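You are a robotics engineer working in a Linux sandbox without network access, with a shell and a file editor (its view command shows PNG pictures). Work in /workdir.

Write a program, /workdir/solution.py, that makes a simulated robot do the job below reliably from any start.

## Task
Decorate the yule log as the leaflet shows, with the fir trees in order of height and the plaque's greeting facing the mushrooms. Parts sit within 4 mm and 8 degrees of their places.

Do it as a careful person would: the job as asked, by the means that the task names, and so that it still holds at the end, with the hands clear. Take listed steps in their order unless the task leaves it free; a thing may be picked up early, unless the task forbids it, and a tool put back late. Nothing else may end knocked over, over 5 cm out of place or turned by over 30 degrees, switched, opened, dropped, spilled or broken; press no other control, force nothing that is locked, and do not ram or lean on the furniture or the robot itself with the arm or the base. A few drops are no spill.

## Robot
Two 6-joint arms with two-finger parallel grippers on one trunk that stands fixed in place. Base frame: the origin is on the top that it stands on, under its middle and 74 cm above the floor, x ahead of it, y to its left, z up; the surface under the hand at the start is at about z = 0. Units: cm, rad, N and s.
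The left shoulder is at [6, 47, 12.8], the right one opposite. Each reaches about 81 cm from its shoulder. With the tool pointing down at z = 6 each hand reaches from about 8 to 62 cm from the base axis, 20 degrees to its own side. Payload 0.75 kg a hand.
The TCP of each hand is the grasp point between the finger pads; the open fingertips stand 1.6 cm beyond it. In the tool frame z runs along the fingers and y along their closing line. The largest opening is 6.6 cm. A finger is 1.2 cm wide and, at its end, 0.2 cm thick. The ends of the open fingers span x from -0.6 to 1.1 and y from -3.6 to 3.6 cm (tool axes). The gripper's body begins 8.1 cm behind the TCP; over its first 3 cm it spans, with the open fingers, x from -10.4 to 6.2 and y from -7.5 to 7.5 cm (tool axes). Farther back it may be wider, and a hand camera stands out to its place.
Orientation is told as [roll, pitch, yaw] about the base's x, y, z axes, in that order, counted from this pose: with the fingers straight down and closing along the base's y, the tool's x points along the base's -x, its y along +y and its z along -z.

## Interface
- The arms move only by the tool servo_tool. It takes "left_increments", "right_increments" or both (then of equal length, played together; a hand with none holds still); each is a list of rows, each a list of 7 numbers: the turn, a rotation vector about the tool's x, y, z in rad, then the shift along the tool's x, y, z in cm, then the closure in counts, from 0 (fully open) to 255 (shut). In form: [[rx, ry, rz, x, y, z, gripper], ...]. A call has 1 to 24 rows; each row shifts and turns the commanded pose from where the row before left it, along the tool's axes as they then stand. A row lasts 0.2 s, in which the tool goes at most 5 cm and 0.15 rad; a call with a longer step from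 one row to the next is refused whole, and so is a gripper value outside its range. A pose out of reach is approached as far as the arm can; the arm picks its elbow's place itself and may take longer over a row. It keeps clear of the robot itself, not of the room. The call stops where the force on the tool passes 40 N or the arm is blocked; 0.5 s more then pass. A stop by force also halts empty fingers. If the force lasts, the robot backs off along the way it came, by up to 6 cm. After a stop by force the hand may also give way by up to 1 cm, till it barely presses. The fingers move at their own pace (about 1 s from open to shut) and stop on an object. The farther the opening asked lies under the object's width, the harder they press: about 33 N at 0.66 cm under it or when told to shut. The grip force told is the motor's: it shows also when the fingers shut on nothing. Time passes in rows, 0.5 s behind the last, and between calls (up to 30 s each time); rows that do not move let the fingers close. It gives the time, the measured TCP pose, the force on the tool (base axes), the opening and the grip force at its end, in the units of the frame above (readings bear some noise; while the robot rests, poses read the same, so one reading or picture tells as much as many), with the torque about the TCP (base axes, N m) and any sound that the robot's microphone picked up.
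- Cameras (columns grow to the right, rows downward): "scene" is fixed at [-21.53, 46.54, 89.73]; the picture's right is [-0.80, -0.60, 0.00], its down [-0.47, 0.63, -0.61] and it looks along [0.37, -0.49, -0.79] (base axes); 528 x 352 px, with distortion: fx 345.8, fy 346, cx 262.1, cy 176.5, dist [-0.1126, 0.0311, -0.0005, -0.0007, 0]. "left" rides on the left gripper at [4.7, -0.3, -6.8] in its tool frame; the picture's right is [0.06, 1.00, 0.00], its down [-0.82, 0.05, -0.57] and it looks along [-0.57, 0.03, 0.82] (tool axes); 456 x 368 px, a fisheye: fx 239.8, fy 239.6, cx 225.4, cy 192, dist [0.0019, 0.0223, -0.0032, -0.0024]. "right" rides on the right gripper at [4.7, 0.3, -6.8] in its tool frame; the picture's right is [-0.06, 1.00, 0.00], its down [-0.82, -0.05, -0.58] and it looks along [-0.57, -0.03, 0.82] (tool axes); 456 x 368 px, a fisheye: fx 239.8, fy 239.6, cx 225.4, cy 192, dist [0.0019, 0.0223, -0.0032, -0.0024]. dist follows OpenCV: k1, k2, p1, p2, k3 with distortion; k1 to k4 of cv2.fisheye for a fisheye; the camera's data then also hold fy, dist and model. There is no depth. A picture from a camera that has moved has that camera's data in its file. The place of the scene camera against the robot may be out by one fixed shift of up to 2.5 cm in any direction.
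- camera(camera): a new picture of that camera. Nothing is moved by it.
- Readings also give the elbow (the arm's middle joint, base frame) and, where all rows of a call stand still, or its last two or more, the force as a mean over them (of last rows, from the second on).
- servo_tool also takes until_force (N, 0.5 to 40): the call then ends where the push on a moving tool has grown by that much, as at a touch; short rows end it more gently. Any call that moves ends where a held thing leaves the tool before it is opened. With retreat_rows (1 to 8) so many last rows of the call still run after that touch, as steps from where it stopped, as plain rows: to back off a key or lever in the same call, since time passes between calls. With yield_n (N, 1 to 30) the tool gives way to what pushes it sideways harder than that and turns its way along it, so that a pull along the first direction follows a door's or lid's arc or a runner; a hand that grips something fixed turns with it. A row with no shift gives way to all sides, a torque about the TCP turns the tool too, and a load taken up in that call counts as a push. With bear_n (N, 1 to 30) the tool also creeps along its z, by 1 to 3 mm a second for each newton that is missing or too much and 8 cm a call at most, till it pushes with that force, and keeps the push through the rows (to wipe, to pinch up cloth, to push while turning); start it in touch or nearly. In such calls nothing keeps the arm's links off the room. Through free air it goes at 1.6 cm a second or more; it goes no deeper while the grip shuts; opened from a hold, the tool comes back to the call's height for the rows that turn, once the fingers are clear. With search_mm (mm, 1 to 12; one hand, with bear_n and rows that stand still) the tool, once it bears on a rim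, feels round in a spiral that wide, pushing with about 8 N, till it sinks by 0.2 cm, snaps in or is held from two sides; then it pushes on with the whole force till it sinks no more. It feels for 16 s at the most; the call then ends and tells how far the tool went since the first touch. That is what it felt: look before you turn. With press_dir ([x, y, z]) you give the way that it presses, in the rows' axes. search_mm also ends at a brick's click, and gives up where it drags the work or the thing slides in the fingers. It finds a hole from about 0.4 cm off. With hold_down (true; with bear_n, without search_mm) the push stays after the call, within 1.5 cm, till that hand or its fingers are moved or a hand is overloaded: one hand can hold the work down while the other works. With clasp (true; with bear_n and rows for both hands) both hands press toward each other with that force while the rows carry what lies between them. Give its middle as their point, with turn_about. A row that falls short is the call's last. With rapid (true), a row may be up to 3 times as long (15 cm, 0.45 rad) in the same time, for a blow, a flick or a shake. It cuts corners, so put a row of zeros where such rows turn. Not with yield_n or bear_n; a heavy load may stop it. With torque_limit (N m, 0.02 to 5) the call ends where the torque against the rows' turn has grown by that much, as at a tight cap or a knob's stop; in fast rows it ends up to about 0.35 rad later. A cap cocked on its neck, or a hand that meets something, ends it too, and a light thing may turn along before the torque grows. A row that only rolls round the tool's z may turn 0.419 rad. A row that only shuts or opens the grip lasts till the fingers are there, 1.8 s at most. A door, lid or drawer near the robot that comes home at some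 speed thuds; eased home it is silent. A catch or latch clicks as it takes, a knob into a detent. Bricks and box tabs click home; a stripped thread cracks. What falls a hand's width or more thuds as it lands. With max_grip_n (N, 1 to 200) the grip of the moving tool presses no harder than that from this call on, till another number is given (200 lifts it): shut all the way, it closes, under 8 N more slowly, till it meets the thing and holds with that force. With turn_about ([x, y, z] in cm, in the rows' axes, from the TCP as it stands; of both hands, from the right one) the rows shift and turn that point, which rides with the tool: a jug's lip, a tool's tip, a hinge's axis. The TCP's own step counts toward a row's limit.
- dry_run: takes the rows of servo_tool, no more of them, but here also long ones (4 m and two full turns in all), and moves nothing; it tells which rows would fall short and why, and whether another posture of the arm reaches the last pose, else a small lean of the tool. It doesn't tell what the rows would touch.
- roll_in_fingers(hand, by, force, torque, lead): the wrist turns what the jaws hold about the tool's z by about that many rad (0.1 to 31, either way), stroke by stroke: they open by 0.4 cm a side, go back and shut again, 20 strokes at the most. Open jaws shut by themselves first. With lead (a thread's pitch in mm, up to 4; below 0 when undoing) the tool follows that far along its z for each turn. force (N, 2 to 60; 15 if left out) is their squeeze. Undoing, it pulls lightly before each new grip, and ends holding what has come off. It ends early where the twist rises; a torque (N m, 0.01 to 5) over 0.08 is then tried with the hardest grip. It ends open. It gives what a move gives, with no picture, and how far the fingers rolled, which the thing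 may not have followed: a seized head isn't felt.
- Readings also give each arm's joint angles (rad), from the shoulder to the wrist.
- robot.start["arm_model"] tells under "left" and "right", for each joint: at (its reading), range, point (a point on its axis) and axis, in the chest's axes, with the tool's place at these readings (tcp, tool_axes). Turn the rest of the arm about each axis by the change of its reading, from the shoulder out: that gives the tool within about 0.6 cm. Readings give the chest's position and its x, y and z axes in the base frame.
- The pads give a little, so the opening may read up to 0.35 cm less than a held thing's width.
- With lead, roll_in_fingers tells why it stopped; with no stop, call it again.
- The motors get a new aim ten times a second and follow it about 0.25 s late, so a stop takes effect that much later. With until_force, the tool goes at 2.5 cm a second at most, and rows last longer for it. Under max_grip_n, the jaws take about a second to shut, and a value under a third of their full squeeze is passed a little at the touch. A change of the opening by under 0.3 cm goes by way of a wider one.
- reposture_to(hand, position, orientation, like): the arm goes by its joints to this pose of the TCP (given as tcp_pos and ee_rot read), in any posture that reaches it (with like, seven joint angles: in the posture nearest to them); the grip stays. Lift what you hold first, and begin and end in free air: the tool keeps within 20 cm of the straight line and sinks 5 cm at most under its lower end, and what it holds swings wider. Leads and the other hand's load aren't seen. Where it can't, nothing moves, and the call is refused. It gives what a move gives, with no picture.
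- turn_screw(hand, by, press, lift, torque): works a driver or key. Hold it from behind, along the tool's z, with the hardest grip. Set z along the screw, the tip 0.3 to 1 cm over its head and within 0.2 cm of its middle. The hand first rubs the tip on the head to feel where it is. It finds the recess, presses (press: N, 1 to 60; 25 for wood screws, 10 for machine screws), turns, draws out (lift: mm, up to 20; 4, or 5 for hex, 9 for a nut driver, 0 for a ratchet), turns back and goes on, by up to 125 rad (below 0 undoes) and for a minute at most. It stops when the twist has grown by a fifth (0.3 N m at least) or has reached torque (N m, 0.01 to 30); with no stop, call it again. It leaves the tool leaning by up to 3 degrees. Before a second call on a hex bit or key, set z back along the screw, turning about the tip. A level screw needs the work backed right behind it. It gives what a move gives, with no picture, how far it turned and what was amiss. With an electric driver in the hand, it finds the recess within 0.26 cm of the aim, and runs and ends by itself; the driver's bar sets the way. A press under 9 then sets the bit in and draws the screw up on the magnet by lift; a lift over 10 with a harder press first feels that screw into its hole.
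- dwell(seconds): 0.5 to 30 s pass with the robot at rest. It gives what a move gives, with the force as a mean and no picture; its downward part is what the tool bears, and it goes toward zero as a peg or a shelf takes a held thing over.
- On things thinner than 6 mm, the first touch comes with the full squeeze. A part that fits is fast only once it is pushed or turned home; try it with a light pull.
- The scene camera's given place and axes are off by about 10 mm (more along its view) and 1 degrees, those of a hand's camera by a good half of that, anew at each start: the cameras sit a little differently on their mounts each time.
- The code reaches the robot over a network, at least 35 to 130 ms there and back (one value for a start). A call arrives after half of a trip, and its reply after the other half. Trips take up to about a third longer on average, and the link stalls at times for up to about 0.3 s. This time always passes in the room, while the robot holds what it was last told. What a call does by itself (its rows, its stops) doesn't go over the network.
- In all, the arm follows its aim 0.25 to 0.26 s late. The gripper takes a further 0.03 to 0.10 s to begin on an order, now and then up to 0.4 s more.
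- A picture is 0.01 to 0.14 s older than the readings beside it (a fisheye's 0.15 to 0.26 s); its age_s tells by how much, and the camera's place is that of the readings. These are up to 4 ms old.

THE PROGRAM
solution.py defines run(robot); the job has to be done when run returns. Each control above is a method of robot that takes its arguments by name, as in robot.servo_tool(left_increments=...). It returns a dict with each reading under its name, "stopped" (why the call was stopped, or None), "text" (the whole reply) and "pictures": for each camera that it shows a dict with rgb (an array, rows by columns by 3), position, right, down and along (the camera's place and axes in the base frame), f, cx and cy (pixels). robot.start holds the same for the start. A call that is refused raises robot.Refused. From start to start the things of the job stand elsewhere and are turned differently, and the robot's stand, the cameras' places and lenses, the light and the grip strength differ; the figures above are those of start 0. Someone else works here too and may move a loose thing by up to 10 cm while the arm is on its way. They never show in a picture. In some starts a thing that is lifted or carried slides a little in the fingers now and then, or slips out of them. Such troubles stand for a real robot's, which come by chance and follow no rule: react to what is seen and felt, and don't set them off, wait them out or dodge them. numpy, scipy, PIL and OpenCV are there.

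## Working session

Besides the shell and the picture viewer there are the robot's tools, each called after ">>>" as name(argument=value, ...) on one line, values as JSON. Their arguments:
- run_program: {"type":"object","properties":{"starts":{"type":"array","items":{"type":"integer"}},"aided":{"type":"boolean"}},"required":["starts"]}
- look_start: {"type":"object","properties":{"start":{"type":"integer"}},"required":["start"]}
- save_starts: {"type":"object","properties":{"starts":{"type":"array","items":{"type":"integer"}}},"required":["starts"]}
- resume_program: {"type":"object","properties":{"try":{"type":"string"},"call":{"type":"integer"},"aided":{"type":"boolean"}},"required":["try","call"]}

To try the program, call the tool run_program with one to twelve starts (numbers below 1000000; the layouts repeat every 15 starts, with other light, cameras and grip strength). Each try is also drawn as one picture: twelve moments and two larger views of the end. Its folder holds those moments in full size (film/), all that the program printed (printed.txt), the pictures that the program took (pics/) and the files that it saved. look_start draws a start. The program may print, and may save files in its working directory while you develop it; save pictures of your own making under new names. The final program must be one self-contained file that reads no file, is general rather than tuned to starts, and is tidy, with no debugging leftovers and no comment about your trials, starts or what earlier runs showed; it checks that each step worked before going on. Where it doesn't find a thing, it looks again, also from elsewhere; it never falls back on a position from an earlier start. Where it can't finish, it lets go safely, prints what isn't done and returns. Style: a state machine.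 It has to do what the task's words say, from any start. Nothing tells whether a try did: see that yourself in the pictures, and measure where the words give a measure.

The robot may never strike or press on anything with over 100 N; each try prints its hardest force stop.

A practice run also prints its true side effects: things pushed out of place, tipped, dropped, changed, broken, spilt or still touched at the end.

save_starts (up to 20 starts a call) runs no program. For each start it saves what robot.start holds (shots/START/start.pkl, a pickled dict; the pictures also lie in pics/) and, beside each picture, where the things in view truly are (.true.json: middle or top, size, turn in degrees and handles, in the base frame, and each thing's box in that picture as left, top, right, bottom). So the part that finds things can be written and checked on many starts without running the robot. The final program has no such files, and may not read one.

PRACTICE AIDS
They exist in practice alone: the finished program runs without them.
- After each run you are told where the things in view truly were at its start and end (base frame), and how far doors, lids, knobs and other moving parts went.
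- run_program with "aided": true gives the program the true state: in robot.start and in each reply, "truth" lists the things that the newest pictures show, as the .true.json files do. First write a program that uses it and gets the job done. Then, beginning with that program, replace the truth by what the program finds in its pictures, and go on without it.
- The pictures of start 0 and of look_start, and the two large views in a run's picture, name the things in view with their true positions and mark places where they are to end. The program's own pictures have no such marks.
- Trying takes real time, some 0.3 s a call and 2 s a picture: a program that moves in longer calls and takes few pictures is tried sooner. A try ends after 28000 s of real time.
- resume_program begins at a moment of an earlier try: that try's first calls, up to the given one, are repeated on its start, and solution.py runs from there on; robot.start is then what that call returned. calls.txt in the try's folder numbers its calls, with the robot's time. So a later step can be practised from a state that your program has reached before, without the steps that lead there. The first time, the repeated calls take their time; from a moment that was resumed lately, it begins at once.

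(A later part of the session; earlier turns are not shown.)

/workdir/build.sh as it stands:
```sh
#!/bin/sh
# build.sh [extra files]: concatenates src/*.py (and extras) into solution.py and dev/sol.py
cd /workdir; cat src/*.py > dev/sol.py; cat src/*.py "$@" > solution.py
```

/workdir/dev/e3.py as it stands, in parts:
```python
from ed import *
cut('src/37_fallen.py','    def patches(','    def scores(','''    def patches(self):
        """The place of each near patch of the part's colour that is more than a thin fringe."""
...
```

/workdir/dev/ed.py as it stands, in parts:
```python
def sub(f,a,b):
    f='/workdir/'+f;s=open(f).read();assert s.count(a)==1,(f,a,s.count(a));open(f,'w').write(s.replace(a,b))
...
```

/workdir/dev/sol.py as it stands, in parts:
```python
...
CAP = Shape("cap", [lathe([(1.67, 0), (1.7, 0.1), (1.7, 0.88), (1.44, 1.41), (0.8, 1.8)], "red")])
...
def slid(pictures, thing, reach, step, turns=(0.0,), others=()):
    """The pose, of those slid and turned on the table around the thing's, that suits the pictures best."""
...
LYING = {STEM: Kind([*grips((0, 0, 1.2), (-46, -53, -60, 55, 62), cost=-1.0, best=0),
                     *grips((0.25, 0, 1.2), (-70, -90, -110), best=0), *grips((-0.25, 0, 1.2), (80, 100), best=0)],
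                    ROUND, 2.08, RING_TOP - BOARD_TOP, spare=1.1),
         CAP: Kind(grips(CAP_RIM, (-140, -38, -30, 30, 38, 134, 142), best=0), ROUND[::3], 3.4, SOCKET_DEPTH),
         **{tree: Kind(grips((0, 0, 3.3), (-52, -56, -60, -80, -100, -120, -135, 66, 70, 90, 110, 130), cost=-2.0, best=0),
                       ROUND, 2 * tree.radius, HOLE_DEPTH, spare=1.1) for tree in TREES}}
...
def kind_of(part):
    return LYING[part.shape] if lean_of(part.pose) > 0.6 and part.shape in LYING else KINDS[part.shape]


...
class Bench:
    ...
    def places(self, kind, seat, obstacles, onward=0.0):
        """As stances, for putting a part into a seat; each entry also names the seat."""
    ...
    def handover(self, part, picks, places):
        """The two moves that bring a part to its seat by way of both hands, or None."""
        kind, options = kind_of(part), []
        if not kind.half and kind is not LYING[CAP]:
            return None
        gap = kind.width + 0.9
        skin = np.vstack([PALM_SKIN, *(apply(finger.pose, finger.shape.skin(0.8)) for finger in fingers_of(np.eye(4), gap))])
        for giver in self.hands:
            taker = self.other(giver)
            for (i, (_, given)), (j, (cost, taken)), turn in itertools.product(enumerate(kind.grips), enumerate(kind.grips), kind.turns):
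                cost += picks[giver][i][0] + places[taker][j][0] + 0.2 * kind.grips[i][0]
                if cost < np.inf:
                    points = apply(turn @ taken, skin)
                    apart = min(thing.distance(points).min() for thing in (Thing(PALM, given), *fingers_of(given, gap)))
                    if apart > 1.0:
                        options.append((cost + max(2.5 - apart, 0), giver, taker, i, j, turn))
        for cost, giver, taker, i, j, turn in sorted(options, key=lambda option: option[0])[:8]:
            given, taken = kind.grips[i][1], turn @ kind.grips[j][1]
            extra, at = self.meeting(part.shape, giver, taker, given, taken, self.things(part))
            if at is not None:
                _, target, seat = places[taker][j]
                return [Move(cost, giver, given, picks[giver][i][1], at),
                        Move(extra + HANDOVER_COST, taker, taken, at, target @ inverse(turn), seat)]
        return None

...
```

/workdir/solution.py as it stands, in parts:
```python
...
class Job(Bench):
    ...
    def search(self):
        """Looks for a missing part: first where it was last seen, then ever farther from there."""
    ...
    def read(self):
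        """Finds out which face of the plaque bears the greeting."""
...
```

```bash
cd /workdir && ./build.sh && wc -l solution.py && awk 'length>130' solution.py | wc -l && awk '{ if (length>m) m=length } END {print m}' solution.py && python3 - <<'EOF'
import ast,re,collections
src=open('/workdir/solution.py').read()
t=ast.parse(src)
names=collections.Counter()
for n in ast.walk(t):
    if isinstance(n,ast.Name) and isinstance(n.ctx,ast.Load): names[n.id]+=1
    if isinstance(n,ast.Attribute) and isinstance(n.ctx,ast.Load): names[n.attr]+=1
defs=[]
for n in ast.walk(t):
    if isinstance(n,(ast.FunctionDef,ast.ClassDef)): defs.append(n.name)
    if isinstance(n,ast.Name) and isinstance(n.ctx,ast.Store): defs.append(n.id)
    if isinstance(n,ast.Attribute) and isinstance(n.ctx,ast.Store): defs.append(n.attr)
    if isinstance(n,ast.alias): defs.append(n.asname or n.name)
print('unused',sorted({d for d in defs if not names[d] and not d.startswith('__')}))
print([l for l in src.splitlines() if re.search(r'\b(open|pickle|truth|print)\(|truth|debug|TODO|run \d|start \d',l)])
EOF
grep -n "#" solution.py | cut -c1-170; cp solution.py dev/baseline3.py
```

```text
2116 solution.py
2
137
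unused ['FINGER_TIP', '_', 'run']
['    """Whether a part that was taken for standing is in truth a stem on its side or a cap on its back."""', '        print("Not done: " + ", ".join(undone) if undone else "The yule log is decorated.")', '            print(f"{state.__name__}: {trouble}")']
20:# ---------------------------------------------------------------- poses
89:# ---------------------------------------------------------------- shapes
202:# The log's frame lies under the middle of its board, with the mushrooms' rings towards -x.
278:# A finger in the tool's frame, y counted outward from its pad: the wedge, then the root.
307:# ---------------------------------------------------------------- the arms
539:# ---------------------------------------------------------------- colours
570:# ---------------------------------------------------------------- seeing
572:# How far a thing may be from where it is thought to be: three shifts and three turns.
851:# ---------------------------------------------------------------- finding things
1036:# ---------------------------------------------------------------- finding what has fallen
1155:# ---------------------------------------------------------------- keeping clear
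1160:# The robot refuses to bring a hand, as its joints read, near the mast or into this zone around its own base.
1267:# ---------------------------------------------------------------- grips and seats
1317:# A round part that lies is taken at a slant, so that the hand can tilt it upright; a cap on its back takes both hands.
1392:# ---------------------------------------------------------------- hands
1507:# ---------------------------------------------------------------- the bench
1551:    # ------------------------------------------------------------ keeping track
1599:    # ------------------------------------------------------------ moving about
1637:    # ------------------------------------------------------------ planning
1779:# ---------------------------------------------------------------- the job
```

```bash
cd /workdir && grep -n "FINGER_TIP" -B2 -A4 src/*.py; awk 'length>128 {print FILENAME":"FNR": "$0}' src/*.py
```

```text
src/15_shapes.py-191-
src/15_shapes.py-192-# A finger in the tool's frame, y counted outward from its pad: the wedge, then the root.
src/15_shapes.py:193:FINGER_TIP = np.array([0.32, 0.0, 1.6])
src/15_shapes.py-194-FINGER_WAIST = [(1.8, 0.3, -3), (1.8, 2.35, -3), (-2.0, 0.4, -3), (-2.0, 2.5, -3)]
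src/15_shapes.py-195-FINGER_PIECES = [FINGER_WAIST + list(itertools.product((-0.18, 0.82), (0, 0.2), (1.62,))),
src/15_shapes.py-196-                 FINGER_WAIST + [(2.7, 0.5, -4), (2.7, 2.9, -4), (-3.0, 0.6, -4.5), (-3.0, 2.9, -4.5),
src/15_shapes.py-197-                                 (2.2, 0.5, -6.3), (2.2, 3, -6.3), (-2.6, 0.6, -7), (-2.6, 3, -7)]]
src/50_bench.py:55:                 near = slid([picture], anchor, reach, 0.25 + reach / 25, np.radians(np.arange(-3, 4) * (1 + reach / 2)), others)[0]
src/50_bench.py:194:             for (i, (_, given)), (j, (cost, taken)), turn in itertools.product(enumerate(kind.grips), enumerate(kind.grips), kind.turns):
src/50_bench.py:250:                     places[kind] = {hand: [min(pair, key=lambda place: place[0]) for pair in zip(there[hand], places[kind][hand])]
```

```bash
cd /workdir/dev && python3 - <<'EOF'
from ed import *
sub('src/15_shapes.py','FINGER_TIP = np.array([0.32, 0.0, 1.6])\n','')
sub('src/50_bench.py','''                near = slid([picture], anchor, reach, 0.25 + reach / 25, np.radians(np.arange(-3, 4) * (1 + reach / 2)), others)[0]
''','''                turns = np.radians(np.arange(-3, 4) * (1 + reach / 2))
                near = slid([picture], anchor, reach, 0.25 + reach / 25, turns, others)[0]
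''')
sub('src/50_bench.py','''            for (i, (_, given)), (j, (cost, taken)), turn in itertools.product(enumerate(kind.grips), enumerate(kind.grips), kind.turns):
''','''            for (i, (_, given)), (j, (cost, taken)), turn in itertools.product(numbered, numbered, kind.turns):
''')
sub('src/50_bench.py','''        kind, options = kind_of(part), []
        if not kind.half and kind is not LYING[CAP]:
            return None
        gap = kind.width + 0.9
''','''        kind, options = kind_of(part), []
        if not kind.half and kind is not LYING[CAP]:
            return None
        gap, numbered = kind.width + 0.9, list(enumerate(kind.grips))
''')
sub('src/50_bench.py','''                    places[kind] = {hand: [min(pair, key=lambda place: place[0]) for pair in zip(there[hand], places[kind][hand])]
                                    for hand in self.hands}
''','''                    places[kind] = {hand: [min(pair, key=lambda place: place[0])
                                           for pair in zip(there[hand], places[kind][hand])] for hand in self.hands}
''')
sub('src/37_fallen.py','is in truth a stem','is really a stem')
EOF
cd /workdir && grep -n "FINGER_TIP" dev/*.py | grep -v "baseline\|sol.py" | head -3; ./build.sh && python3 -c "import solution" && cp solution.py dev/baseline3.py && wc -l solution.py; rm -rf __pycache__
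```

```text
2116 solution.py
```

>>> run_program(starts=[112,113,114,115,116,117,118,119,120,121,122,123])

```text
start 112: the program ran to its end; ended at 1135 s after 539 calls; force stops 0; side effects: none; picture: runs/045_start112/film.png
truly, at the start (base frame, cm): chocolate end plate middle [17.7, 37.2, 4.6], turned -93.0 degrees; chocolate end plate middle [17.4, 31.7, 4.6], turned -93.0 degrees; greeting plaque middle [17.1, 26.2, 2.7], turned -3.0 degrees; tall fir tree middle [20.2, -31.2, 4.8], turned 104.0 degrees; medium fir tree middle [21.8, -37.6, 4.3], turned 104.0 degrees; small fir tree middle [18.6, -24.8, 3.9], turned 104.0 degrees; mushroom stem middle [-0.5, 20.9, 1.7], turned 126.0 degrees; mushroom cap middle [4.1, -17.2, 0.9], turned 68.0 degrees; mushroom stem middle [9.0, 27.8, 1.7], turned 121.0 degrees; mushroom cap middle [10.9, -32.7, 0.9], turned 52.0 degrees; mushroom stem middle [9.1, 21.5, 1.7], turned 118.0 degrees; mushroom cap middle [2.4, -34.3, 0.9], turned 88.0 degrees; yule log leaflet middle [36.2, -8.0, 14.5], turned -88.0 degrees; yule log middle [16.5, -2.2, 3.8], turned -90.0 degrees; tree block middle [20.2, -31.2, 1.5], turned -76.0 degrees; chocolate rack middle [17.4, 31.7, 0.9], turned -93.0 degrees
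truly, at the end (base frame, cm): chocolate end plate middle [19.1, 10.6, 4.8], turned 90.0 degrees; chocolate end plate middle [19.1, -15.1, 4.8], turned -90.0 degrees; greeting plaque middle [19.2, -9.3, 8.5], turned -90.0 degrees; tall fir tree middle [19.2, 7.1, 9.4], turned -90.0 degrees; medium fir tree middle [19.1, 2.0, 8.9], turned 77.0 degrees; small fir tree middle [19.2, -2.5, 8.5], turned 111.0 degrees; mushroom stem middle [11.6, 6.4, 2.5], turned -64.0 degrees; mushroom cap middle [11.2, 0.4, 4.3], turned -53.0 degrees; mushroom stem middle [11.2, 0.3, 2.5], turned -159.0 degrees; mushroom cap middle [11.6, -10.6, 4.3], turned 143.0 degrees; mushroom stem middle [11.6, -10.7, 2.5], turned 109.0 degrees; mushroom cap middle [11.5, 6.4, 4.3], turned 137.0 degrees; tree block middle [20.5, -30.9, 1.5], turned -76.0 degrees; chocolate rack middle [17.4, 31.8, 0.9], turned -93.0 degrees; yule log leaflet middle [36.2, -8.0, 14.5], turned -88.0 degrees; yule log middle [16.5, -2.2, 3.8], turned -90.0 degrees
The yule log is decorated.

start 113: the program ran to its end; ended at 1034 s after 490 calls; force stops 0; side effects: none; picture: runs/045_start113/film.png
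truly, at the start (base frame, cm): chocolate end plate middle [20.2, 37.1, 4.6], turned -92.0 degrees; chocolate end plate middle [20.0, 31.6, 4.6], turned -92.0 degrees; greeting plaque middle [19.7, 26.1, 2.7], turned -2.0 degrees; tall fir tree middle [22.3, -30.2, 4.8], turned 80.0 degrees; medium fir tree middle [21.2, -36.8, 4.3], turned 80.0 degrees; small fir tree middle [23.4, -23.7, 3.9], turned 80.0 degrees; mushroom stem middle [0.5, 25.3, 1.7], turned 59.0 degrees; mushroom cap middle [13.1, -22.7, 0.9], turned 122.0 degrees; mushroom stem middle [3.6, 30.7, 1.7], turned 76.0 degrees; mushroom cap middle [8.6, -33.9, 0.9], turned 94.0 degrees; mushroom stem middle [1.5, 18.2, 1.7], turned 126.0 degrees; mushroom cap middle [1.2, -29.4, 0.9], turned 107.0 degrees; yule log leaflet middle [34.5, 2.7, 14.5], turned -87.0 degrees; yule log middle [16.5, -2.2, 3.8], turned -90.0 degrees; tree block middle [22.3, -30.2, 1.5], turned -100.0 degrees; chocolate rack middle [20.0, 31.6, 0.9], turned -92.0 degrees
truly, at the end (base frame, cm): chocolate end plate middle [19.0, -15.1, 4.8], turned -90.0 degrees; chocolate end plate middle [19.0, 10.5, 4.8], turned -90.0 degrees; greeting plaque middle [19.1, -9.5, 8.5], turned -90.0 degrees; tall fir tree middle [19.1, 7.0, 9.4], turned 20.0 degrees; medium fir tree middle [19.1, 1.9, 8.9], turned 40.0 degrees; small fir tree middle [19.1, -2.6, 8.5], turned 60.0 degrees; mushroom stem middle [11.5, -10.8, 2.5], turned -59.0 degrees; mushroom cap middle [11.5, 6.3, 4.3], turned 112.0 degrees; mushroom cap middle [11.5, -10.9, 4.3], turned 175.0 degrees; mushroom stem middle [11.2, 0.2, 2.5], turned -153.0 degrees; mushroom cap middle [11.2, 0.3, 4.3], turned -33.0 degrees; tree block middle [22.2, -30.4, 1.5],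 turned -99.0 degrees; chocolate rack middle [20.0, 31.6, 0.9], turned -92.0 degrees; yule log leaflet middle [34.5, 2.7, 14.5], turned -87.0 degrees; yule log middle [16.5, -2.3, 3.8], turned -90.0 degrees
fetch: the stem is not where it was
The yule log is decorated.

start 114: the program ran to its end; ended at 1315 s after 611 calls; force stops 0; side effects: none; picture: runs/045_start114/film.png
truly, at the start (base frame, cm): chocolate end plate middle [28.7, 30.8, 4.6], turned -69.0 degrees; chocolate end plate middle [30.6, 25.6, 4.6], turned -69.0 degrees; greeting plaque middle [32.6, 20.5, 2.7], turned 21.0 degrees; tall fir tree middle [21.7, -31.7, 4.8], turned 92.0 degrees; medium fir tree middle [21.9, -38.2, 4.3], turned 92.0 degrees; small fir tree middle [21.5, -25.1, 3.9], turned 92.0 degrees; mushroom stem middle [0.3, 32.1, 1.7], turned 94.0 degrees; mushroom cap middle [2.0, -19.2, 0.9], turned 87.0 degrees; mushroom stem middle [15.7, 23.4, 1.7], turned 85.0 degrees; mushroom cap middle [10.3, -33.0, 0.9], turned 121.0 degrees; mushroom stem middle [3.0, 19.6, 1.7], turned 96.0 degrees; mushroom cap middle [0.4, -29.8, 0.9], turned 112.0 degrees; yule log leaflet middle [34.3, -9.8, 14.5], turned -87.0 degrees; yule log middle [16.5, -2.2, 3.8], turned -90.0 degrees; tree block middle [21.7, -31.7, 1.5], turned -88.0 degrees; chocolate rack middle [30.6, 25.6, 0.9], turned -69.0 degrees
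truly, at the end (base frame, cm): chocolate end plate middle [19.1, 11.4, 4.8], turned -89.0 degrees; chocolate end plate middle [19.3, -14.4, 4.8], turned -89.0 degrees; greeting plaque middle [19.3, -8.8, 8.5], turned -89.0 degrees; tall fir tree middle [19.1, 7.7, 9.4], turned -89.0 degrees; medium fir tree middle [19.2, 2.6, 8.9], turned -79.0 degrees; small fir tree middle [19.2, -1.9, 8.5], turned -159.0 degrees; mushroom stem middle [11.7, -10.2, 2.5], turned 35.0 degrees; mushroom cap middle [11.3, 0.8, 4.3], turned 26.0 degrees; mushroom stem middle [11.3, 0.8, 2.5], turned 86.0 degrees; mushroom cap middle [11.8, -10.1, 4.3], turned -119.0 degrees; mushroom stem middle [11.5, 6.8, 2.5], turned 126.0 degrees; mushroom cap middle [11.5, 6.8, 4.3], turned -127.0 degrees; tree block middle [21.7, -31.8, 1.5], turned -88.0 degrees; chocolate rack middle [30.7, 25.6, 0.9], turned -69.0 degrees; yule log leaflet middle [34.3, -9.8, 14.5], turned -87.0 degrees; yule log middle [16.6, -1.6, 3.8], turned -89.0 degrees
inspect: the right end plate does not sit in its place
The yule log is decorated.

start 115: the program ran to its end; ended at 1115 s after 522 calls; force stops 0; side effects: none; picture: runs/045_start115/film.png
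truly, at the start (base frame, cm): chocolate end plate middle [16.1, 32.0, 4.6], turned -90.0 degrees; chocolate end plate middle [16.1, 26.5, 4.6], turned -90.0 degrees; greeting plaque middle [16.2, 21.0, 2.7], turned 0.0 degrees; tall fir tree middle [19.9, -32.5, 4.8], turned 90.0 degrees; medium fir tree middle [19.8, -39.1, 4.3], turned 90.0 degrees; small fir tree middle [19.9, -25.9, 3.9], turned 90.0 degrees; mushroom stem middle [5.8, 31.3, 1.7], turned 111.0 degrees; mushroom cap middle [2.1, -17.8, 0.9], turned 110.0 degrees; mushroom stem middle [1.1, 18.9, 1.7], turned 78.0 degrees; mushroom cap middle [2.4, -30.3, 0.9], turned 60.0 degrees; mushroom stem middle [2.0, 8.3, 1.7], turned 123.0 degrees; mushroom cap middle [11.1, -34.8, 0.9], turned 94.0 degrees; yule log leaflet middle [35.4, 1.6, 14.5], turned -90.0 degrees; yule log middle [16.5, -2.2, 3.8], turned -90.0 degrees; tree block middle [19.9, -32.5, 1.5], turned -90.0 degrees; chocolate rack middle [16.1, 26.5, 0.9], turned -90.0 degrees
truly, at the end (base frame, cm): chocolate end plate middle [19.1, -15.0, 4.8], turned -90.0 degrees; chocolate end plate middle [19.1, 10.6, 4.8], turned -90.0 degrees; greeting plaque middle [19.1, -9.5, 8.5], turned -90.0 degrees; tall fir tree middle [19.1, 7.1, 9.4], turned 10.0 degrees; medium fir tree middle [19.2, 2.0, 8.9], turned -61.0 degrees; small fir tree middle [19.1, -2.5, 8.5], turned 40.0 degrees; mushroom stem middle [11.6, 6.3, 2.5], turned -18.0 degrees; mushroom cap middle [11.3, 0.4, 4.3], turned 11.0 degrees; mushroom stem middle [11.2, 0.3, 2.5], turned 135.0 degrees; mushroom cap middle [11.6, -10.6, 4.3], turned 120.0 degrees; mushroom stem middle [11.6, -10.7, 2.5], turned -126.0 degrees; mushroom cap middle [11.7, 6.3, 4.3], turned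 -177.0 degrees; tree block middle [19.9, -32.6, 1.5], turned -90.0 degrees; chocolate rack middle [16.1, 26.6, 0.9], turned -90.0 degrees; yule log middle [16.5, -2.2, 3.8], turned -90.0 degrees; yule log leaflet middle [35.4, 1.6, 14.5], turned -90.0 degrees
fetch: the left arm was stopped: out of reach
fetch: the stem is not where it was
The yule log is decorated.

start 116: the program ran to its end; ended at 1744 s after 794 calls; force stops 0; side effects: none; picture: runs/045_start116/film.png
truly, at the start (base frame, cm): chocolate end plate middle [16.8, 35.2, 4.6], turned -72.0 degrees; chocolate end plate middle [18.4, 29.9, 4.6], turned -72.0 degrees; greeting plaque middle [20.1, 24.7, 2.7], turned 18.0 degrees; tall fir tree middle [20.1, -31.7, 4.8], turned 85.0 degrees; medium fir tree middle [19.5, -38.3, 4.3], turned 85.0 degrees; small fir tree middle [20.7, -25.1, 3.9], turned 85.0 degrees; mushroom stem middle [2.5, 32.4, 1.7], turned 69.0 degrees; mushroom cap middle [3.9, -24.3, 0.9], turned 110.0 degrees; mushroom stem middle [7.8, 26.6, 1.7], turned 62.0 degrees; mushroom cap middle [10.0, -29.1, 0.9], turned 120.0 degrees; mushroom stem middle [5.0, 13.8, 1.7], turned 128.0 degrees; mushroom cap middle [0.1, -34.2, 0.9], turned 65.0 degrees; yule log leaflet middle [34.0, -7.8, 14.5], turned -92.0 degrees; yule log middle [16.5, -2.2, 3.8], turned -90.0 degrees; chocolate rack middle [18.4, 29.9, 0.9], turned -72.0 degrees; tree block middle [20.1, -31.7, 1.5], turned -95.0 degrees
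truly, at the end (base frame, cm): chocolate end plate middle [19.2, -14.7, 4.8], turned 90.0 degrees; chocolate end plate middle [19.1, 10.9, 4.8], turned -89.0 degrees; greeting plaque middle [19.2, -9.2, 8.5], turned -90.0 degrees; tall fir tree middle [19.1, 7.4, 9.4], turned -100.0 degrees; medium fir tree middle [19.1, 2.3, 8.9], turned 31.0 degrees; small fir tree middle [19.2, -2.2, 8.5], turned -169.0 degrees; mushroom stem middle [11.6, -10.4, 2.5], turned -61.0 degrees; mushroom cap middle [11.3, 0.6, 4.3], turned -19.0 degrees; mushroom stem middle [11.3, 0.6, 2.5], turned 153.0 degrees; mushroom cap middle [11.5, 6.5, 4.3], turned 170.0 degrees; mushroom cap middle [11.6, -10.4, 4.3], turned 127.0 degrees; tree block middle [20.1, -31.8, 1.5], turned -96.0 degrees; chocolate rack middle [18.4, 30.1, 0.9], turned -72.0 degrees; yule log leaflet middle [34.0, -7.8, 14.5], turned -92.0 degrees; yule log middle [16.6, -1.9, 3.8], turned -90.0 degrees
inspect: the right end plate does not sit in its place
search: a plate is nowhere to be seen
The yule log is decorated.

start 117: the program ran to its end; ended at 1034 s after 492 calls; force stops 0; side effects: none; picture: runs/045_start117/film.png
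truly, at the start (base frame, cm): chocolate end plate middle [20.5, 30.8, 4.6], turned -111.0 degrees; chocolate end plate middle [18.6, 25.6, 4.6], turned -111.0 degrees; greeting plaque middle [16.7, 20.5, 2.7], turned -21.0 degrees; tall fir tree middle [22.9, -35.9, 4.8], turned 83.0 degrees; medium fir tree middle [22.1, -42.5, 4.3], turned 83.0 degrees; small fir tree middle [23.7, -29.4, 3.9], turned 83.0 degrees; mushroom stem middle [0.9, 32.6, 1.7], turned 66.0 degrees; mushroom cap middle [4.2, -19.8, 0.9], turned 72.0 degrees; mushroom stem middle [1.0, 19.4, 1.7], turned 99.0 degrees; mushroom cap middle [3.1, -33.2, 0.9], turned 76.0 degrees; mushroom stem middle [-0.4, 13.7, 1.7], turned 115.0 degrees; mushroom cap middle [11.5, -35.9, 0.9], turned 96.0 degrees; yule log leaflet middle [35.6, 3.3, 14.5], turned -86.0 degrees; yule log middle [16.5, -2.2, 3.8], turned -90.0 degrees; tree block middle [22.9, -35.9, 1.5], turned -97.0 degrees; chocolate rack middle [18.6, 25.6, 0.9], turned -111.0 degrees
truly, at the end (base frame, cm): chocolate end plate middle [19.1, 10.6, 4.8], turned -90.0 degrees; chocolate end plate middle [19.2, -15.0, 4.8], turned 90.0 degrees; greeting plaque middle [19.1, -9.4, 8.5], turned -90.0 degrees; tall fir tree middle [19.1, 7.1, 9.4], turned 20.0 degrees; medium fir tree middle [19.1, 2.0, 8.9], turned -61.0 degrees; small fir tree middle [19.1, -2.5, 8.5], turned -101.0 degrees; mushroom stem middle [11.5, -10.7, 2.5], turned -63.0 degrees; mushroom cap middle [11.3, 0.4, 4.3], turned 34.0 degrees; mushroom stem middle [11.2, 0.3, 2.5], turned -178.0 degrees; mushroom cap middle [11.6, 6.4, 4.3], turned 137.0 degrees; mushroom stem middle [11.6, 6.3, 2.5], turned -16.0 degrees; mushroom cap middle [11.5, -10.6, 4.3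], turned -153.0 degrees; tree block middle [22.8, -35.7, 1.5], turned -97.0 degrees; chocolate rack middle [18.6, 25.7, 0.9], turned -110.0 degrees; yule log leaflet middle [35.6, 3.3, 14.5], turned -86.0 degrees; yule log middle [16.5, -2.2, 3.8], turned -90.0 degrees
fetch: the stem is not where it was
The yule log is decorated.

start 118: the simulator could not run this start; take another

start 119: the program ran to its end; ended at 1149 s after 543 calls; force stops 0; side effects: none; picture: runs/045_start119/film.png
truly, at the start (base frame, cm): chocolate end plate middle [22.6, 33.1, 4.6], turned -58.0 degrees; chocolate end plate middle [25.6, 28.4, 4.6], turned -58.0 degrees; greeting plaque middle [28.5, 23.7, 2.7], turned 32.0 degrees; tall fir tree middle [23.1, -32.2, 4.8], turned 92.0 degrees; medium fir tree middle [23.3, -38.8, 4.3], turned 92.0 degrees; small fir tree middle [22.9, -25.6, 3.9], turned 92.0 degrees; mushroom stem middle [0.6, 22.7, 1.7], turned 83.0 degrees; mushroom cap middle [2.6, -16.4, 0.9], turned 88.0 degrees; mushroom stem middle [7.5, 27.8, 1.7], turned 115.0 degrees; mushroom cap middle [9.8, -22.9, 0.9], turned 53.0 degrees; mushroom stem middle [11.1, 20.4, 1.7], turned 96.0 degrees; mushroom cap middle [14.4, -31.6, 0.9], turned 59.0 degrees; yule log leaflet middle [36.2, -4.6, 14.5], turned -88.0 degrees; chocolate rack middle [25.6, 28.4, 0.9], turned -58.0 degrees; yule log middle [16.5, -2.2, 3.8], turned -90.0 degrees; tree block middle [23.1, -32.2, 1.5], turned -88.0 degrees
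truly, at the end (base frame, cm): chocolate end plate middle [19.1, -15.2, 4.8], turned 90.0 degrees; chocolate end plate middle [19.1, 10.5, 4.8], turned -90.0 degrees; greeting plaque middle [19.1, -9.6, 8.5], turned -90.0 degrees; tall fir tree middle [19.1, 7.0, 9.4], turned -101.0 degrees; medium fir tree middle [19.1, 1.9, 8.9], turned 70.0 degrees; small fir tree middle [19.2, -2.6, 8.5], turned 100.0 degrees; mushroom stem middle [11.5, -10.9, 2.5], turned 40.0 degrees; mushroom cap middle [11.6, -11.0, 4.3], turned 168.0 degrees; mushroom stem middle [11.3, 0.2, 2.5], turned -154.0 degrees; mushroom cap middle [11.2, 0.3, 4.3], turned -17.0 degrees; mushroom stem middle [11.6, 6.2, 2.5], turned 107.0 degrees; mushroom cap middle [11.5, 6.2, 4.3], turned -150.0 degrees; tree block middle [23.0, -32.3, 1.5], turned -89.0 degrees; chocolate rack middle [25.5, 28.4, 0.9], turned -58.0 degrees; yule log leaflet middle [36.2, -4.6, 14.5], turned -88.0 degrees; yule log middle [16.5, -2.4, 3.8], turned -90.0 degrees
fetch: the stem is not where it was
The yule log is decorated.

start 120: the program ran to its end; ended at 977 s after 458 calls; force stops 0; side effects: none; picture: runs/045_start120/film.png
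truly, at the start (base frame, cm): chocolate end plate middle [20.1, 35.7, 4.6], turned -55.0 degrees; chocolate end plate middle [23.2, 31.1, 4.6], turned -55.0 degrees; greeting plaque middle [26.4, 26.6, 2.7], turned 35.0 degrees; tall fir tree middle [26.6, -35.3, 4.8], turned 81.0 degrees; medium fir tree middle [25.6, -41.9, 4.3], turned 81.0 degrees; small fir tree middle [27.6, -28.8, 3.9], turned 81.0 degrees; mushroom stem middle [0.4, 20.5, 1.7], turned 91.0 degrees; mushroom cap middle [3.6, -23.5, 0.9], turned 105.0 degrees; mushroom stem middle [11.6, 25.3, 1.7], turned 114.0 degrees; mushroom cap middle [16.9, -22.5, 0.9], turned 101.0 degrees; mushroom stem middle [2.6, 16.5, 1.7], turned 102.0 degrees; mushroom cap middle [2.9, -34.5, 0.9], turned 72.0 degrees; yule log leaflet middle [34.6, -2.1, 14.5], turned -90.0 degrees; yule log middle [16.5, -2.2, 3.8], turned -90.0 degrees; tree block middle [26.6, -35.3, 1.5], turned -99.0 degrees; chocolate rack middle [23.2, 31.1, 0.9], turned -55.0 degrees
truly, at the end (base frame, cm): chocolate end plate middle [19.2, -15.2, 4.8], turned -90.0 degrees; chocolate end plate middle [19.1, 10.5, 4.8], turned -90.0 degrees; greeting plaque middle [19.1, -9.6, 8.5], turned -90.0 degrees; tall fir tree middle [19.1, 6.9, 9.4], turned -101.0 degrees; medium fir tree middle [19.1, 1.9, 8.9], turned 69.0 degrees; small fir tree middle [19.0, -2.6, 8.5], turned 67.0 degrees; mushroom stem middle [11.2, 0.2, 2.5], turned 171.0 degrees; mushroom cap middle [11.2, 0.2, 4.3], turned 19.0 degrees; mushroom cap middle [11.4, 6.3, 4.3], turned -20.0 degrees; mushroom stem middle [11.5, -10.8, 2.5], turned -9.0 degrees; mushroom cap middle [11.5, -10.7, 4.3], turned -160.0 degrees; tree block middle [26.3, -35.4, 1.5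], turned -99.0 degrees; chocolate rack middle [23.2, 31.1, 0.9], turned -55.0 degrees; yule log leaflet middle [34.6, -2.1, 14.5], turned -90.0 degrees; yule log middle [16.5, -2.3, 3.8], turned -90.0 degrees
The yule log is decorated.

start 121: the program ran to its end; ended at 1036 s after 498 calls; force stops 0; side effects: none; picture: runs/045_start121/film.png
truly, at the start (base frame, cm): chocolate end plate middle [27.2, 35.0, 4.6], turned -76.0 degrees; chocolate end plate middle [28.5, 29.6, 4.6], turned -76.0 degrees; greeting plaque middle [29.8, 24.3, 2.7], turned 14.0 degrees; tall fir tree middle [27.9, -36.1, 4.8], turned 114.0 degrees; medium fir tree middle [30.6, -42.1, 4.3], turned 114.0 degrees; small fir tree middle [25.3, -30.1, 3.9], turned 114.0 degrees; mushroom stem middle [18.8, 32.4, 1.7], turned 119.0 degrees; mushroom cap middle [22.5, -22.4, 0.9], turned 91.0 degrees; mushroom stem middle [0.8, 27.3, 1.7], turned 123.0 degrees; mushroom cap middle [10.8, -23.7, 0.9], turned 91.0 degrees; mushroom stem middle [16.9, 19.1, 1.7], turned 90.0 degrees; mushroom cap middle [11.2, -32.2, 0.9], turned 111.0 degrees; yule log leaflet middle [35.2, -2.6, 14.5], turned -90.0 degrees; chocolate rack middle [28.5, 29.6, 0.9], turned -76.0 degrees; yule log middle [16.5, -2.2, 3.8], turned -90.0 degrees; tree block middle [27.9, -36.1, 1.5], turned -66.0 degrees
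truly, at the end (base frame, cm): chocolate end plate middle [19.1, 10.4, 4.8], turned -90.0 degrees; chocolate end plate middle [19.1, -15.2, 4.8], turned 90.0 degrees; greeting plaque middle [19.1, -9.7, 8.5], turned -90.0 degrees; tall fir tree middle [19.1, 6.9, 9.4], turned -101.0 degrees; medium fir tree middle [19.1, 1.8, 8.9], turned 119.0 degrees; small fir tree middle [19.1, -2.7, 8.5], turned -91.0 degrees; mushroom stem middle [11.2, 0.1, 2.5], turned 51.0 degrees; mushroom cap middle [11.5, 6.2, 4.3], turned 32.0 degrees; mushroom stem middle [11.5, 6.1, 2.5], turned -45.0 degrees; mushroom cap middle [11.2, 0.2, 4.3], turned 11.0 degrees; mushroom stem middle [11.5, -10.9, 2.5], turned -168.0 degrees; mushroom cap middle [11.5, -10.8, 4.3], turned -88.0 degrees; tree block middle [28.1, -36.0, 1.5], turned -67.0 degrees; chocolate rack middle [28.4, 29.9, 0.9], turned -76.0 degrees; yule log leaflet middle [35.2, -2.6, 14.5], turned -90.0 degrees; yule log middle [16.5, -2.4, 3.8], turned -90.0 degrees
The yule log is decorated.

start 122: the program ran to its end; ended at 961 s after 451 calls; force stops 0; side effects: none; picture: runs/045_start122/film.png
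truly, at the start (base frame, cm): chocolate end plate middle [17.2, 30.7, 4.6], turned -84.0 degrees; chocolate end plate middle [17.8, 25.2, 4.6], turned -84.0 degrees; greeting plaque middle [18.5, 19.7, 2.7], turned 6.0 degrees; tall fir tree middle [25.6, -36.2, 4.8], turned 69.0 degrees; medium fir tree middle [23.3, -42.3, 4.3], turned 69.0 degrees; small fir tree middle [27.9, -30.0, 3.9], turned 69.0 degrees; mushroom stem middle [1.1, 22.3, 1.7], turned 116.0 degrees; mushroom cap middle [11.6, -22.5, 0.9], turned 89.0 degrees; mushroom stem middle [4.9, 28.8, 1.7], turned 110.0 degrees; mushroom cap middle [10.1, -31.1, 0.9], turned 109.0 degrees; mushroom stem middle [1.7, 11.7, 1.7], turned 85.0 degrees; mushroom cap middle [4.2, -31.7, 0.9], turned 69.0 degrees; yule log leaflet middle [36.8, 0.6, 14.5], turned -91.0 degrees; tree block middle [25.6, -36.2, 1.5], turned -111.0 degrees; yule log middle [16.5, -2.2, 3.8], turned -90.0 degrees; chocolate rack middle [17.8, 25.2, 0.9], turned -84.0 degrees
truly, at the end (base frame, cm): chocolate end plate middle [19.0, -15.1, 4.8], turned -90.0 degrees; chocolate end plate middle [19.1, 10.6, 4.8], turned -90.0 degrees; greeting plaque middle [19.1, -9.4, 8.5], turned -90.0 degrees; tall fir tree middle [19.1, 7.0, 9.4], turned -150.0 degrees; medium fir tree middle [19.1, 2.0, 8.9], turned -70.0 degrees; small fir tree middle [19.2, -2.5, 8.5], turned -140.0 degrees; mushroom stem middle [11.6, -10.7, 2.5], turned -104.0 degrees; mushroom cap middle [11.2, 0.4, 4.3], turned 159.0 degrees; mushroom cap middle [11.6, 6.3, 4.3], turned -110.0 degrees; mushroom stem middle [11.2, 0.3, 2.5], turned -64.0 degrees; mushroom cap middle [11.6, -10.6, 4.3], turned 179.0 degrees; tree block middle [25.5, -36.2,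 1.5], turned -111.0 degrees; chocolate rack middle [17.8, 25.3, 0.9], turned -83.0 degrees; yule log middle [16.5, -2.2, 3.8], turned -90.0 degrees; yule log leaflet middle [36.8, 0.6, 14.5], turned -91.0 degrees
The yule log is decorated.

start 123: the program ran to its end; ended at 994 s after 418 calls; force stops 0; side effects: none; picture: runs/045_start123/film.png
truly, at the start (base frame, cm): chocolate end plate middle [26.2, 36.7, 4.6], turned -69.0 degrees; chocolate end plate middle [28.2, 31.5, 4.6], turned -69.0 degrees; greeting plaque middle [30.2, 26.4, 2.7], turned 21.0 degrees; tall fir tree middle [20.0, -30.9, 4.8], turned 76.0 degrees; medium fir tree middle [18.3, -37.2, 4.3], turned 76.0 degrees; small fir tree middle [21.6, -24.5, 3.9], turned 76.0 degrees; mushroom stem middle [1.2, 30.7, 1.7], turned 54.0 degrees; mushroom cap middle [7.6, -19.1, 0.9], turned 126.0 degrees; mushroom stem middle [13.8, 24.5, 1.7], turned 68.0 degrees; mushroom cap middle [7.4, -26.2, 0.9], turned 77.0 degrees; mushroom stem middle [4.2, 19.5, 1.7], turned 120.0 degrees; mushroom cap middle [-0.1, -30.8, 0.9], turned 75.0 degrees; yule log leaflet middle [35.9, -3.6, 14.5], turned -93.0 degrees; chocolate rack middle [28.2, 31.5, 0.9], turned -69.0 degrees; yule log middle [16.5, 2.8, 3.8], turned -90.0 degrees; tree block middle [20.0, -30.9, 1.5], turned -104.0 degrees
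truly, at the end (base frame, cm): chocolate end plate middle [19.2, 15.6, 4.8], turned -90.0 degrees; chocolate end plate middle [23.1, -16.0, 1.5], turned 63.0 degrees; greeting plaque middle [30.2, 26.4, 2.7], turned 21.0 degrees; tall fir tree middle [20.0, -30.9, 4.8], turned 76.0 degrees; medium fir tree middle [18.3, -37.2, 4.3], turned 76.0 degrees; small fir tree middle [21.6, -24.5, 3.9], turned 76.0 degrees; mushroom stem middle [1.2, 30.7, 1.7], turned 54.0 degrees; mushroom cap middle [7.6, -19.1, 0.9], turned 126.0 degrees; mushroom stem middle [13.8, 24.5, 1.7], turned 68.0 degrees; mushroom cap middle [7.4, -26.2, 0.9], turned 77.0 degrees; mushroom stem middle [4.2, 19.5, 1.7], turned 120.0 degrees; mushroom cap middle [-0.1, -30.8, 0.9], turned 75.0 degrees; tree block middle [20.0, -30.9, 1.5], turned -104.0 degrees; chocolate rack middle [28.2, 31.5, 0.9], turned -69.0 degrees; yule log leaflet middle [35.9, -3.6, 14.5], turned -93.0 degrees; yule log middle [16.5, 2.8, 3.8], turned -90.0 degrees
insert: the right arm was stopped: stopped in row 1 (right hand): the held thing left the tool; the commanded pose is now the measured one
choose: no grip brings the right end plate to its place
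choose: no grip brings the right end plate to its place
choose: no grip brings the right end plate to its place
choose: no grip brings the right end plate to its place
choose: no grip brings the right end plate to its place
choose: no grip brings the right end plate to its place
choose: no grip brings the right end plate to its place
choose: no grip brings the right end plate to its place
Not done: right end plate, tall fir tree, medium fir tree, small fir tree, plaque, left stem, middle stem, right stem, left cap, middle cap, right cap
```

```bash
cd /workdir; ls runs/045_start114 runs/045_start114/pics | head -20; ls runs/045_start114/pics | wc -l; ls runs/045_start116/pics | wc -l; ls runs/045_start123/pics | wc -l
```

```text
runs/045_start114:
calls.txt
film
film.png
pics
printed.txt
solution.py

runs/045_start114/pics:
000_left.json
000_left.png
000_right.json
000_right.png
000_scene.json
000_scene.png
004_left.json
004_left.png
008_right.json
008_right.png
010_left.json
256
352
188
```

View /workdir/runs/045_start123/film.png

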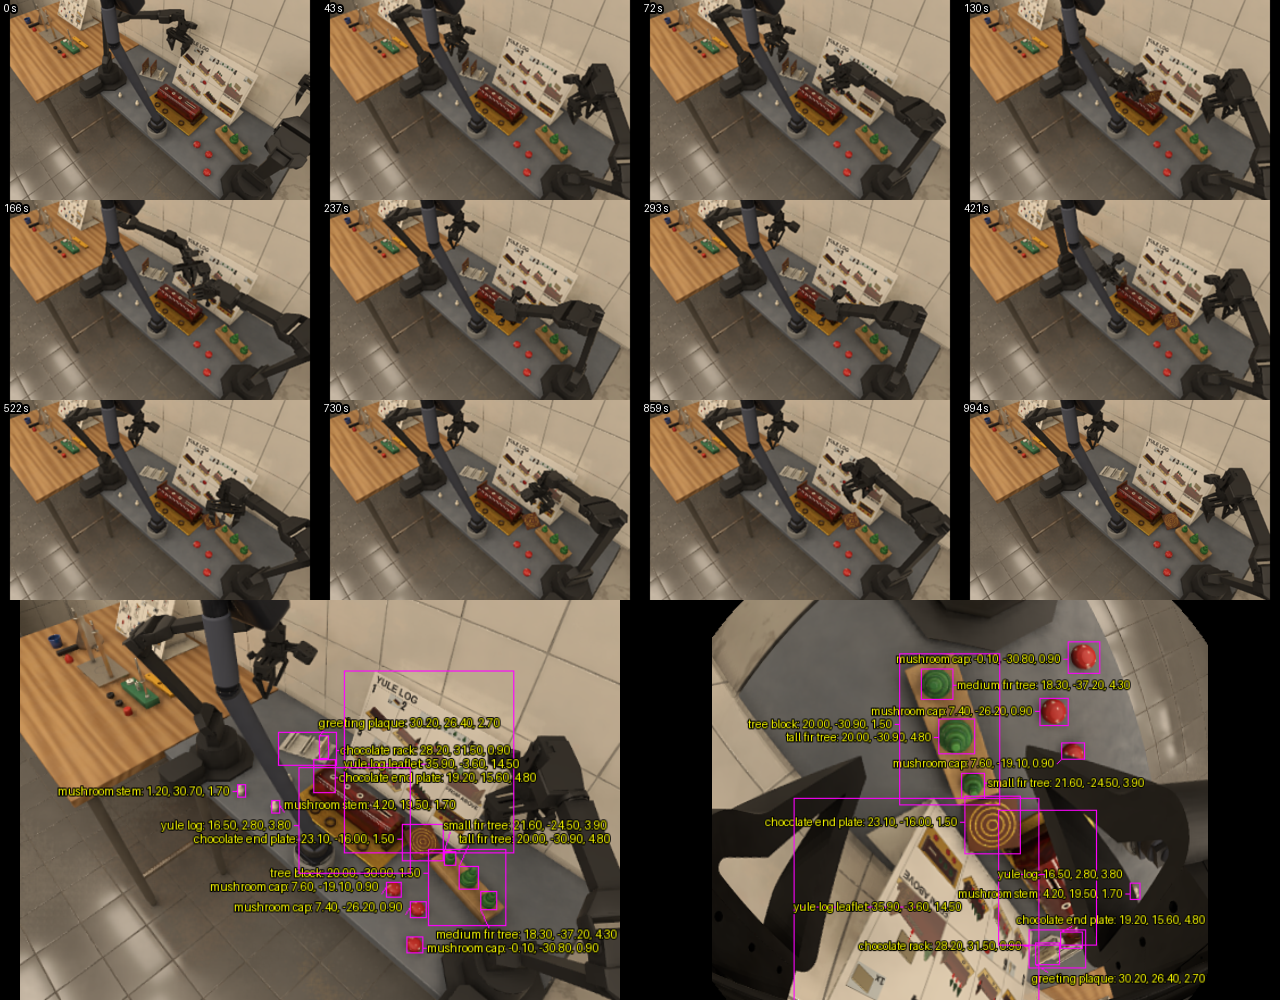

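```bash
cd /workdir && awk '$2>150 && $2<360 && /camera/' runs/045_start123/calls.txt | tr '\n' ';'; echo; ls runs/045_start123/pics/*.png | sed 's/.*\///' | tr '\n' ' ' | cut -c1-900
```

```text
65 153.2 s camera;70 160.8 s camera;74 165.8 s camera;80 181.8 s camera;83 186.2 s camera;96 214.6 s camera;99 224.4 s camera;102 228.8 s camera;108 239.0 s camera;118 256.7 s camera;128 278.9 s camera;131 289.2 s camera;134 293.5 s camera;140 304.1 s camera;156 336.1 s camera;160 343.8 s camera;164 354.6 s camera;
000_left.png 000_right.png 000_scene.png 004_left.png 008_right.png 010_left.png 012_left.png 015_left.png 017_left.png 021_left.png 024_left.png 026_left.png 029_left.png 032_right.png 034_right.png 037_right.png 039_right.png 043_right.png 046_right.png 048_right.png 051_right.png 057_left.png 063_left.png 066_left.png 074_right.png 080_left.png 083_right.png 089_right.png 094_right.png 101_right.png 105_right.png 120_left.png 124_right.png 127_right.png 134_right.png 145_right.png 157_left.png 160_right.png 163_right.png 170_right.png 188_right.png 192_right.png 197_right.png 200_right.png 205_right.png 209_right.png 215_left.png 218_left.png 221_left.png 225_left.png 228_left.png 248_left.png 258_right.png 262_right.png 267_right.png 271_right.png 275_right.png 280_right.png 291_right.png 294_right.png 298_right.png 303_right.png 307_right.png 311_right.png 322_right.png 325_right.pn
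```

```bash
cd /workdir && python3 - <<'EOF'
from PIL import Image, ImageDraw
import glob
names=['083_right','089_right','094_right','101_right','105_right','120_left','124_right','127_right','134_right','145_right','157_left','160_right','163_right','170_right','188_right','192_right']
W=Image.new('RGB',(456*4,368*4))
for k,n in enumerate(names):
    im=Image.open(f'runs/045_start123/pics/{n}.png').convert('RGB');ImageDraw.Draw(im).text((5,5),n,fill=(255,255,0))
    W.paste(im,(456*(k%4),368*(k//4)))
W.save('dev/m123.png')
EOF
sed -n 75,160p runs/045_start123/calls.txt | tr '\n' ';' | sed 's/ s servo_tool/ /g'
```

```text
75 167.8 ;76 169.0 ;77 171.2 ;78 176.8 ;79 181.7 ;80 181.8 s camera;81 184.1 ;82 186.1 ;83 186.2 s camera;84 188.4 ;85 190.2 ;86 192.0 ;87 194.0 ;88 195.8 ;89 197.6 ;90 199.6 ;91 201.8 ;92 203.8 ;93 209.0 ;94 210.2 ;95 214.5 ;96 214.6 s camera;97 219.6 ;98 224.3 ;99 224.4 s camera;100 226.9 ;101 228.7 ;102 228.8 s camera;103 230.9 ;104 232.7 ;105 234.7 ;106 236.7 ;107 238.9 ;108 239.0 s camera;109 241.3 ;110 243.1 ;111 245.0 ;112 246.9 ;113 248.6 ;114 250.7 ;115 252.4 ;116 254.4 ;117 256.6 ;118 256.7 s camera;119 259.0 ;120 260.8 ;121 262.8 ;122 264.6 ;123 266.6 ;124 269.0 ;125 273.7 ;126 274.5 ;127 278.8 ;128 278.9 s camera;129 284.2 ;130 289.1 ;131 289.2 s camera;132 291.6 ;133 293.4 ;134 293.5 s camera;135 295.7 ;136 297.7 ;137 299.7 ;138 302.0 ;139 304.0 ;140 304.1 s camera;141 306.4 ;142 308.2 ;143 310.0 ;144 312.0 ;145 314.2 ;146 316.4 ;147 317.2 ;148 319.0 ;149 319.8 ;150 321.6 ;151 322.6 ;152 325.5 ;153 331.0 ;154 334.6 ;155 336.0 ;156 336.1 s camera;157 341.9 ;158 342.9 ;159 343.7 ;160 343.8 s camera;
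```

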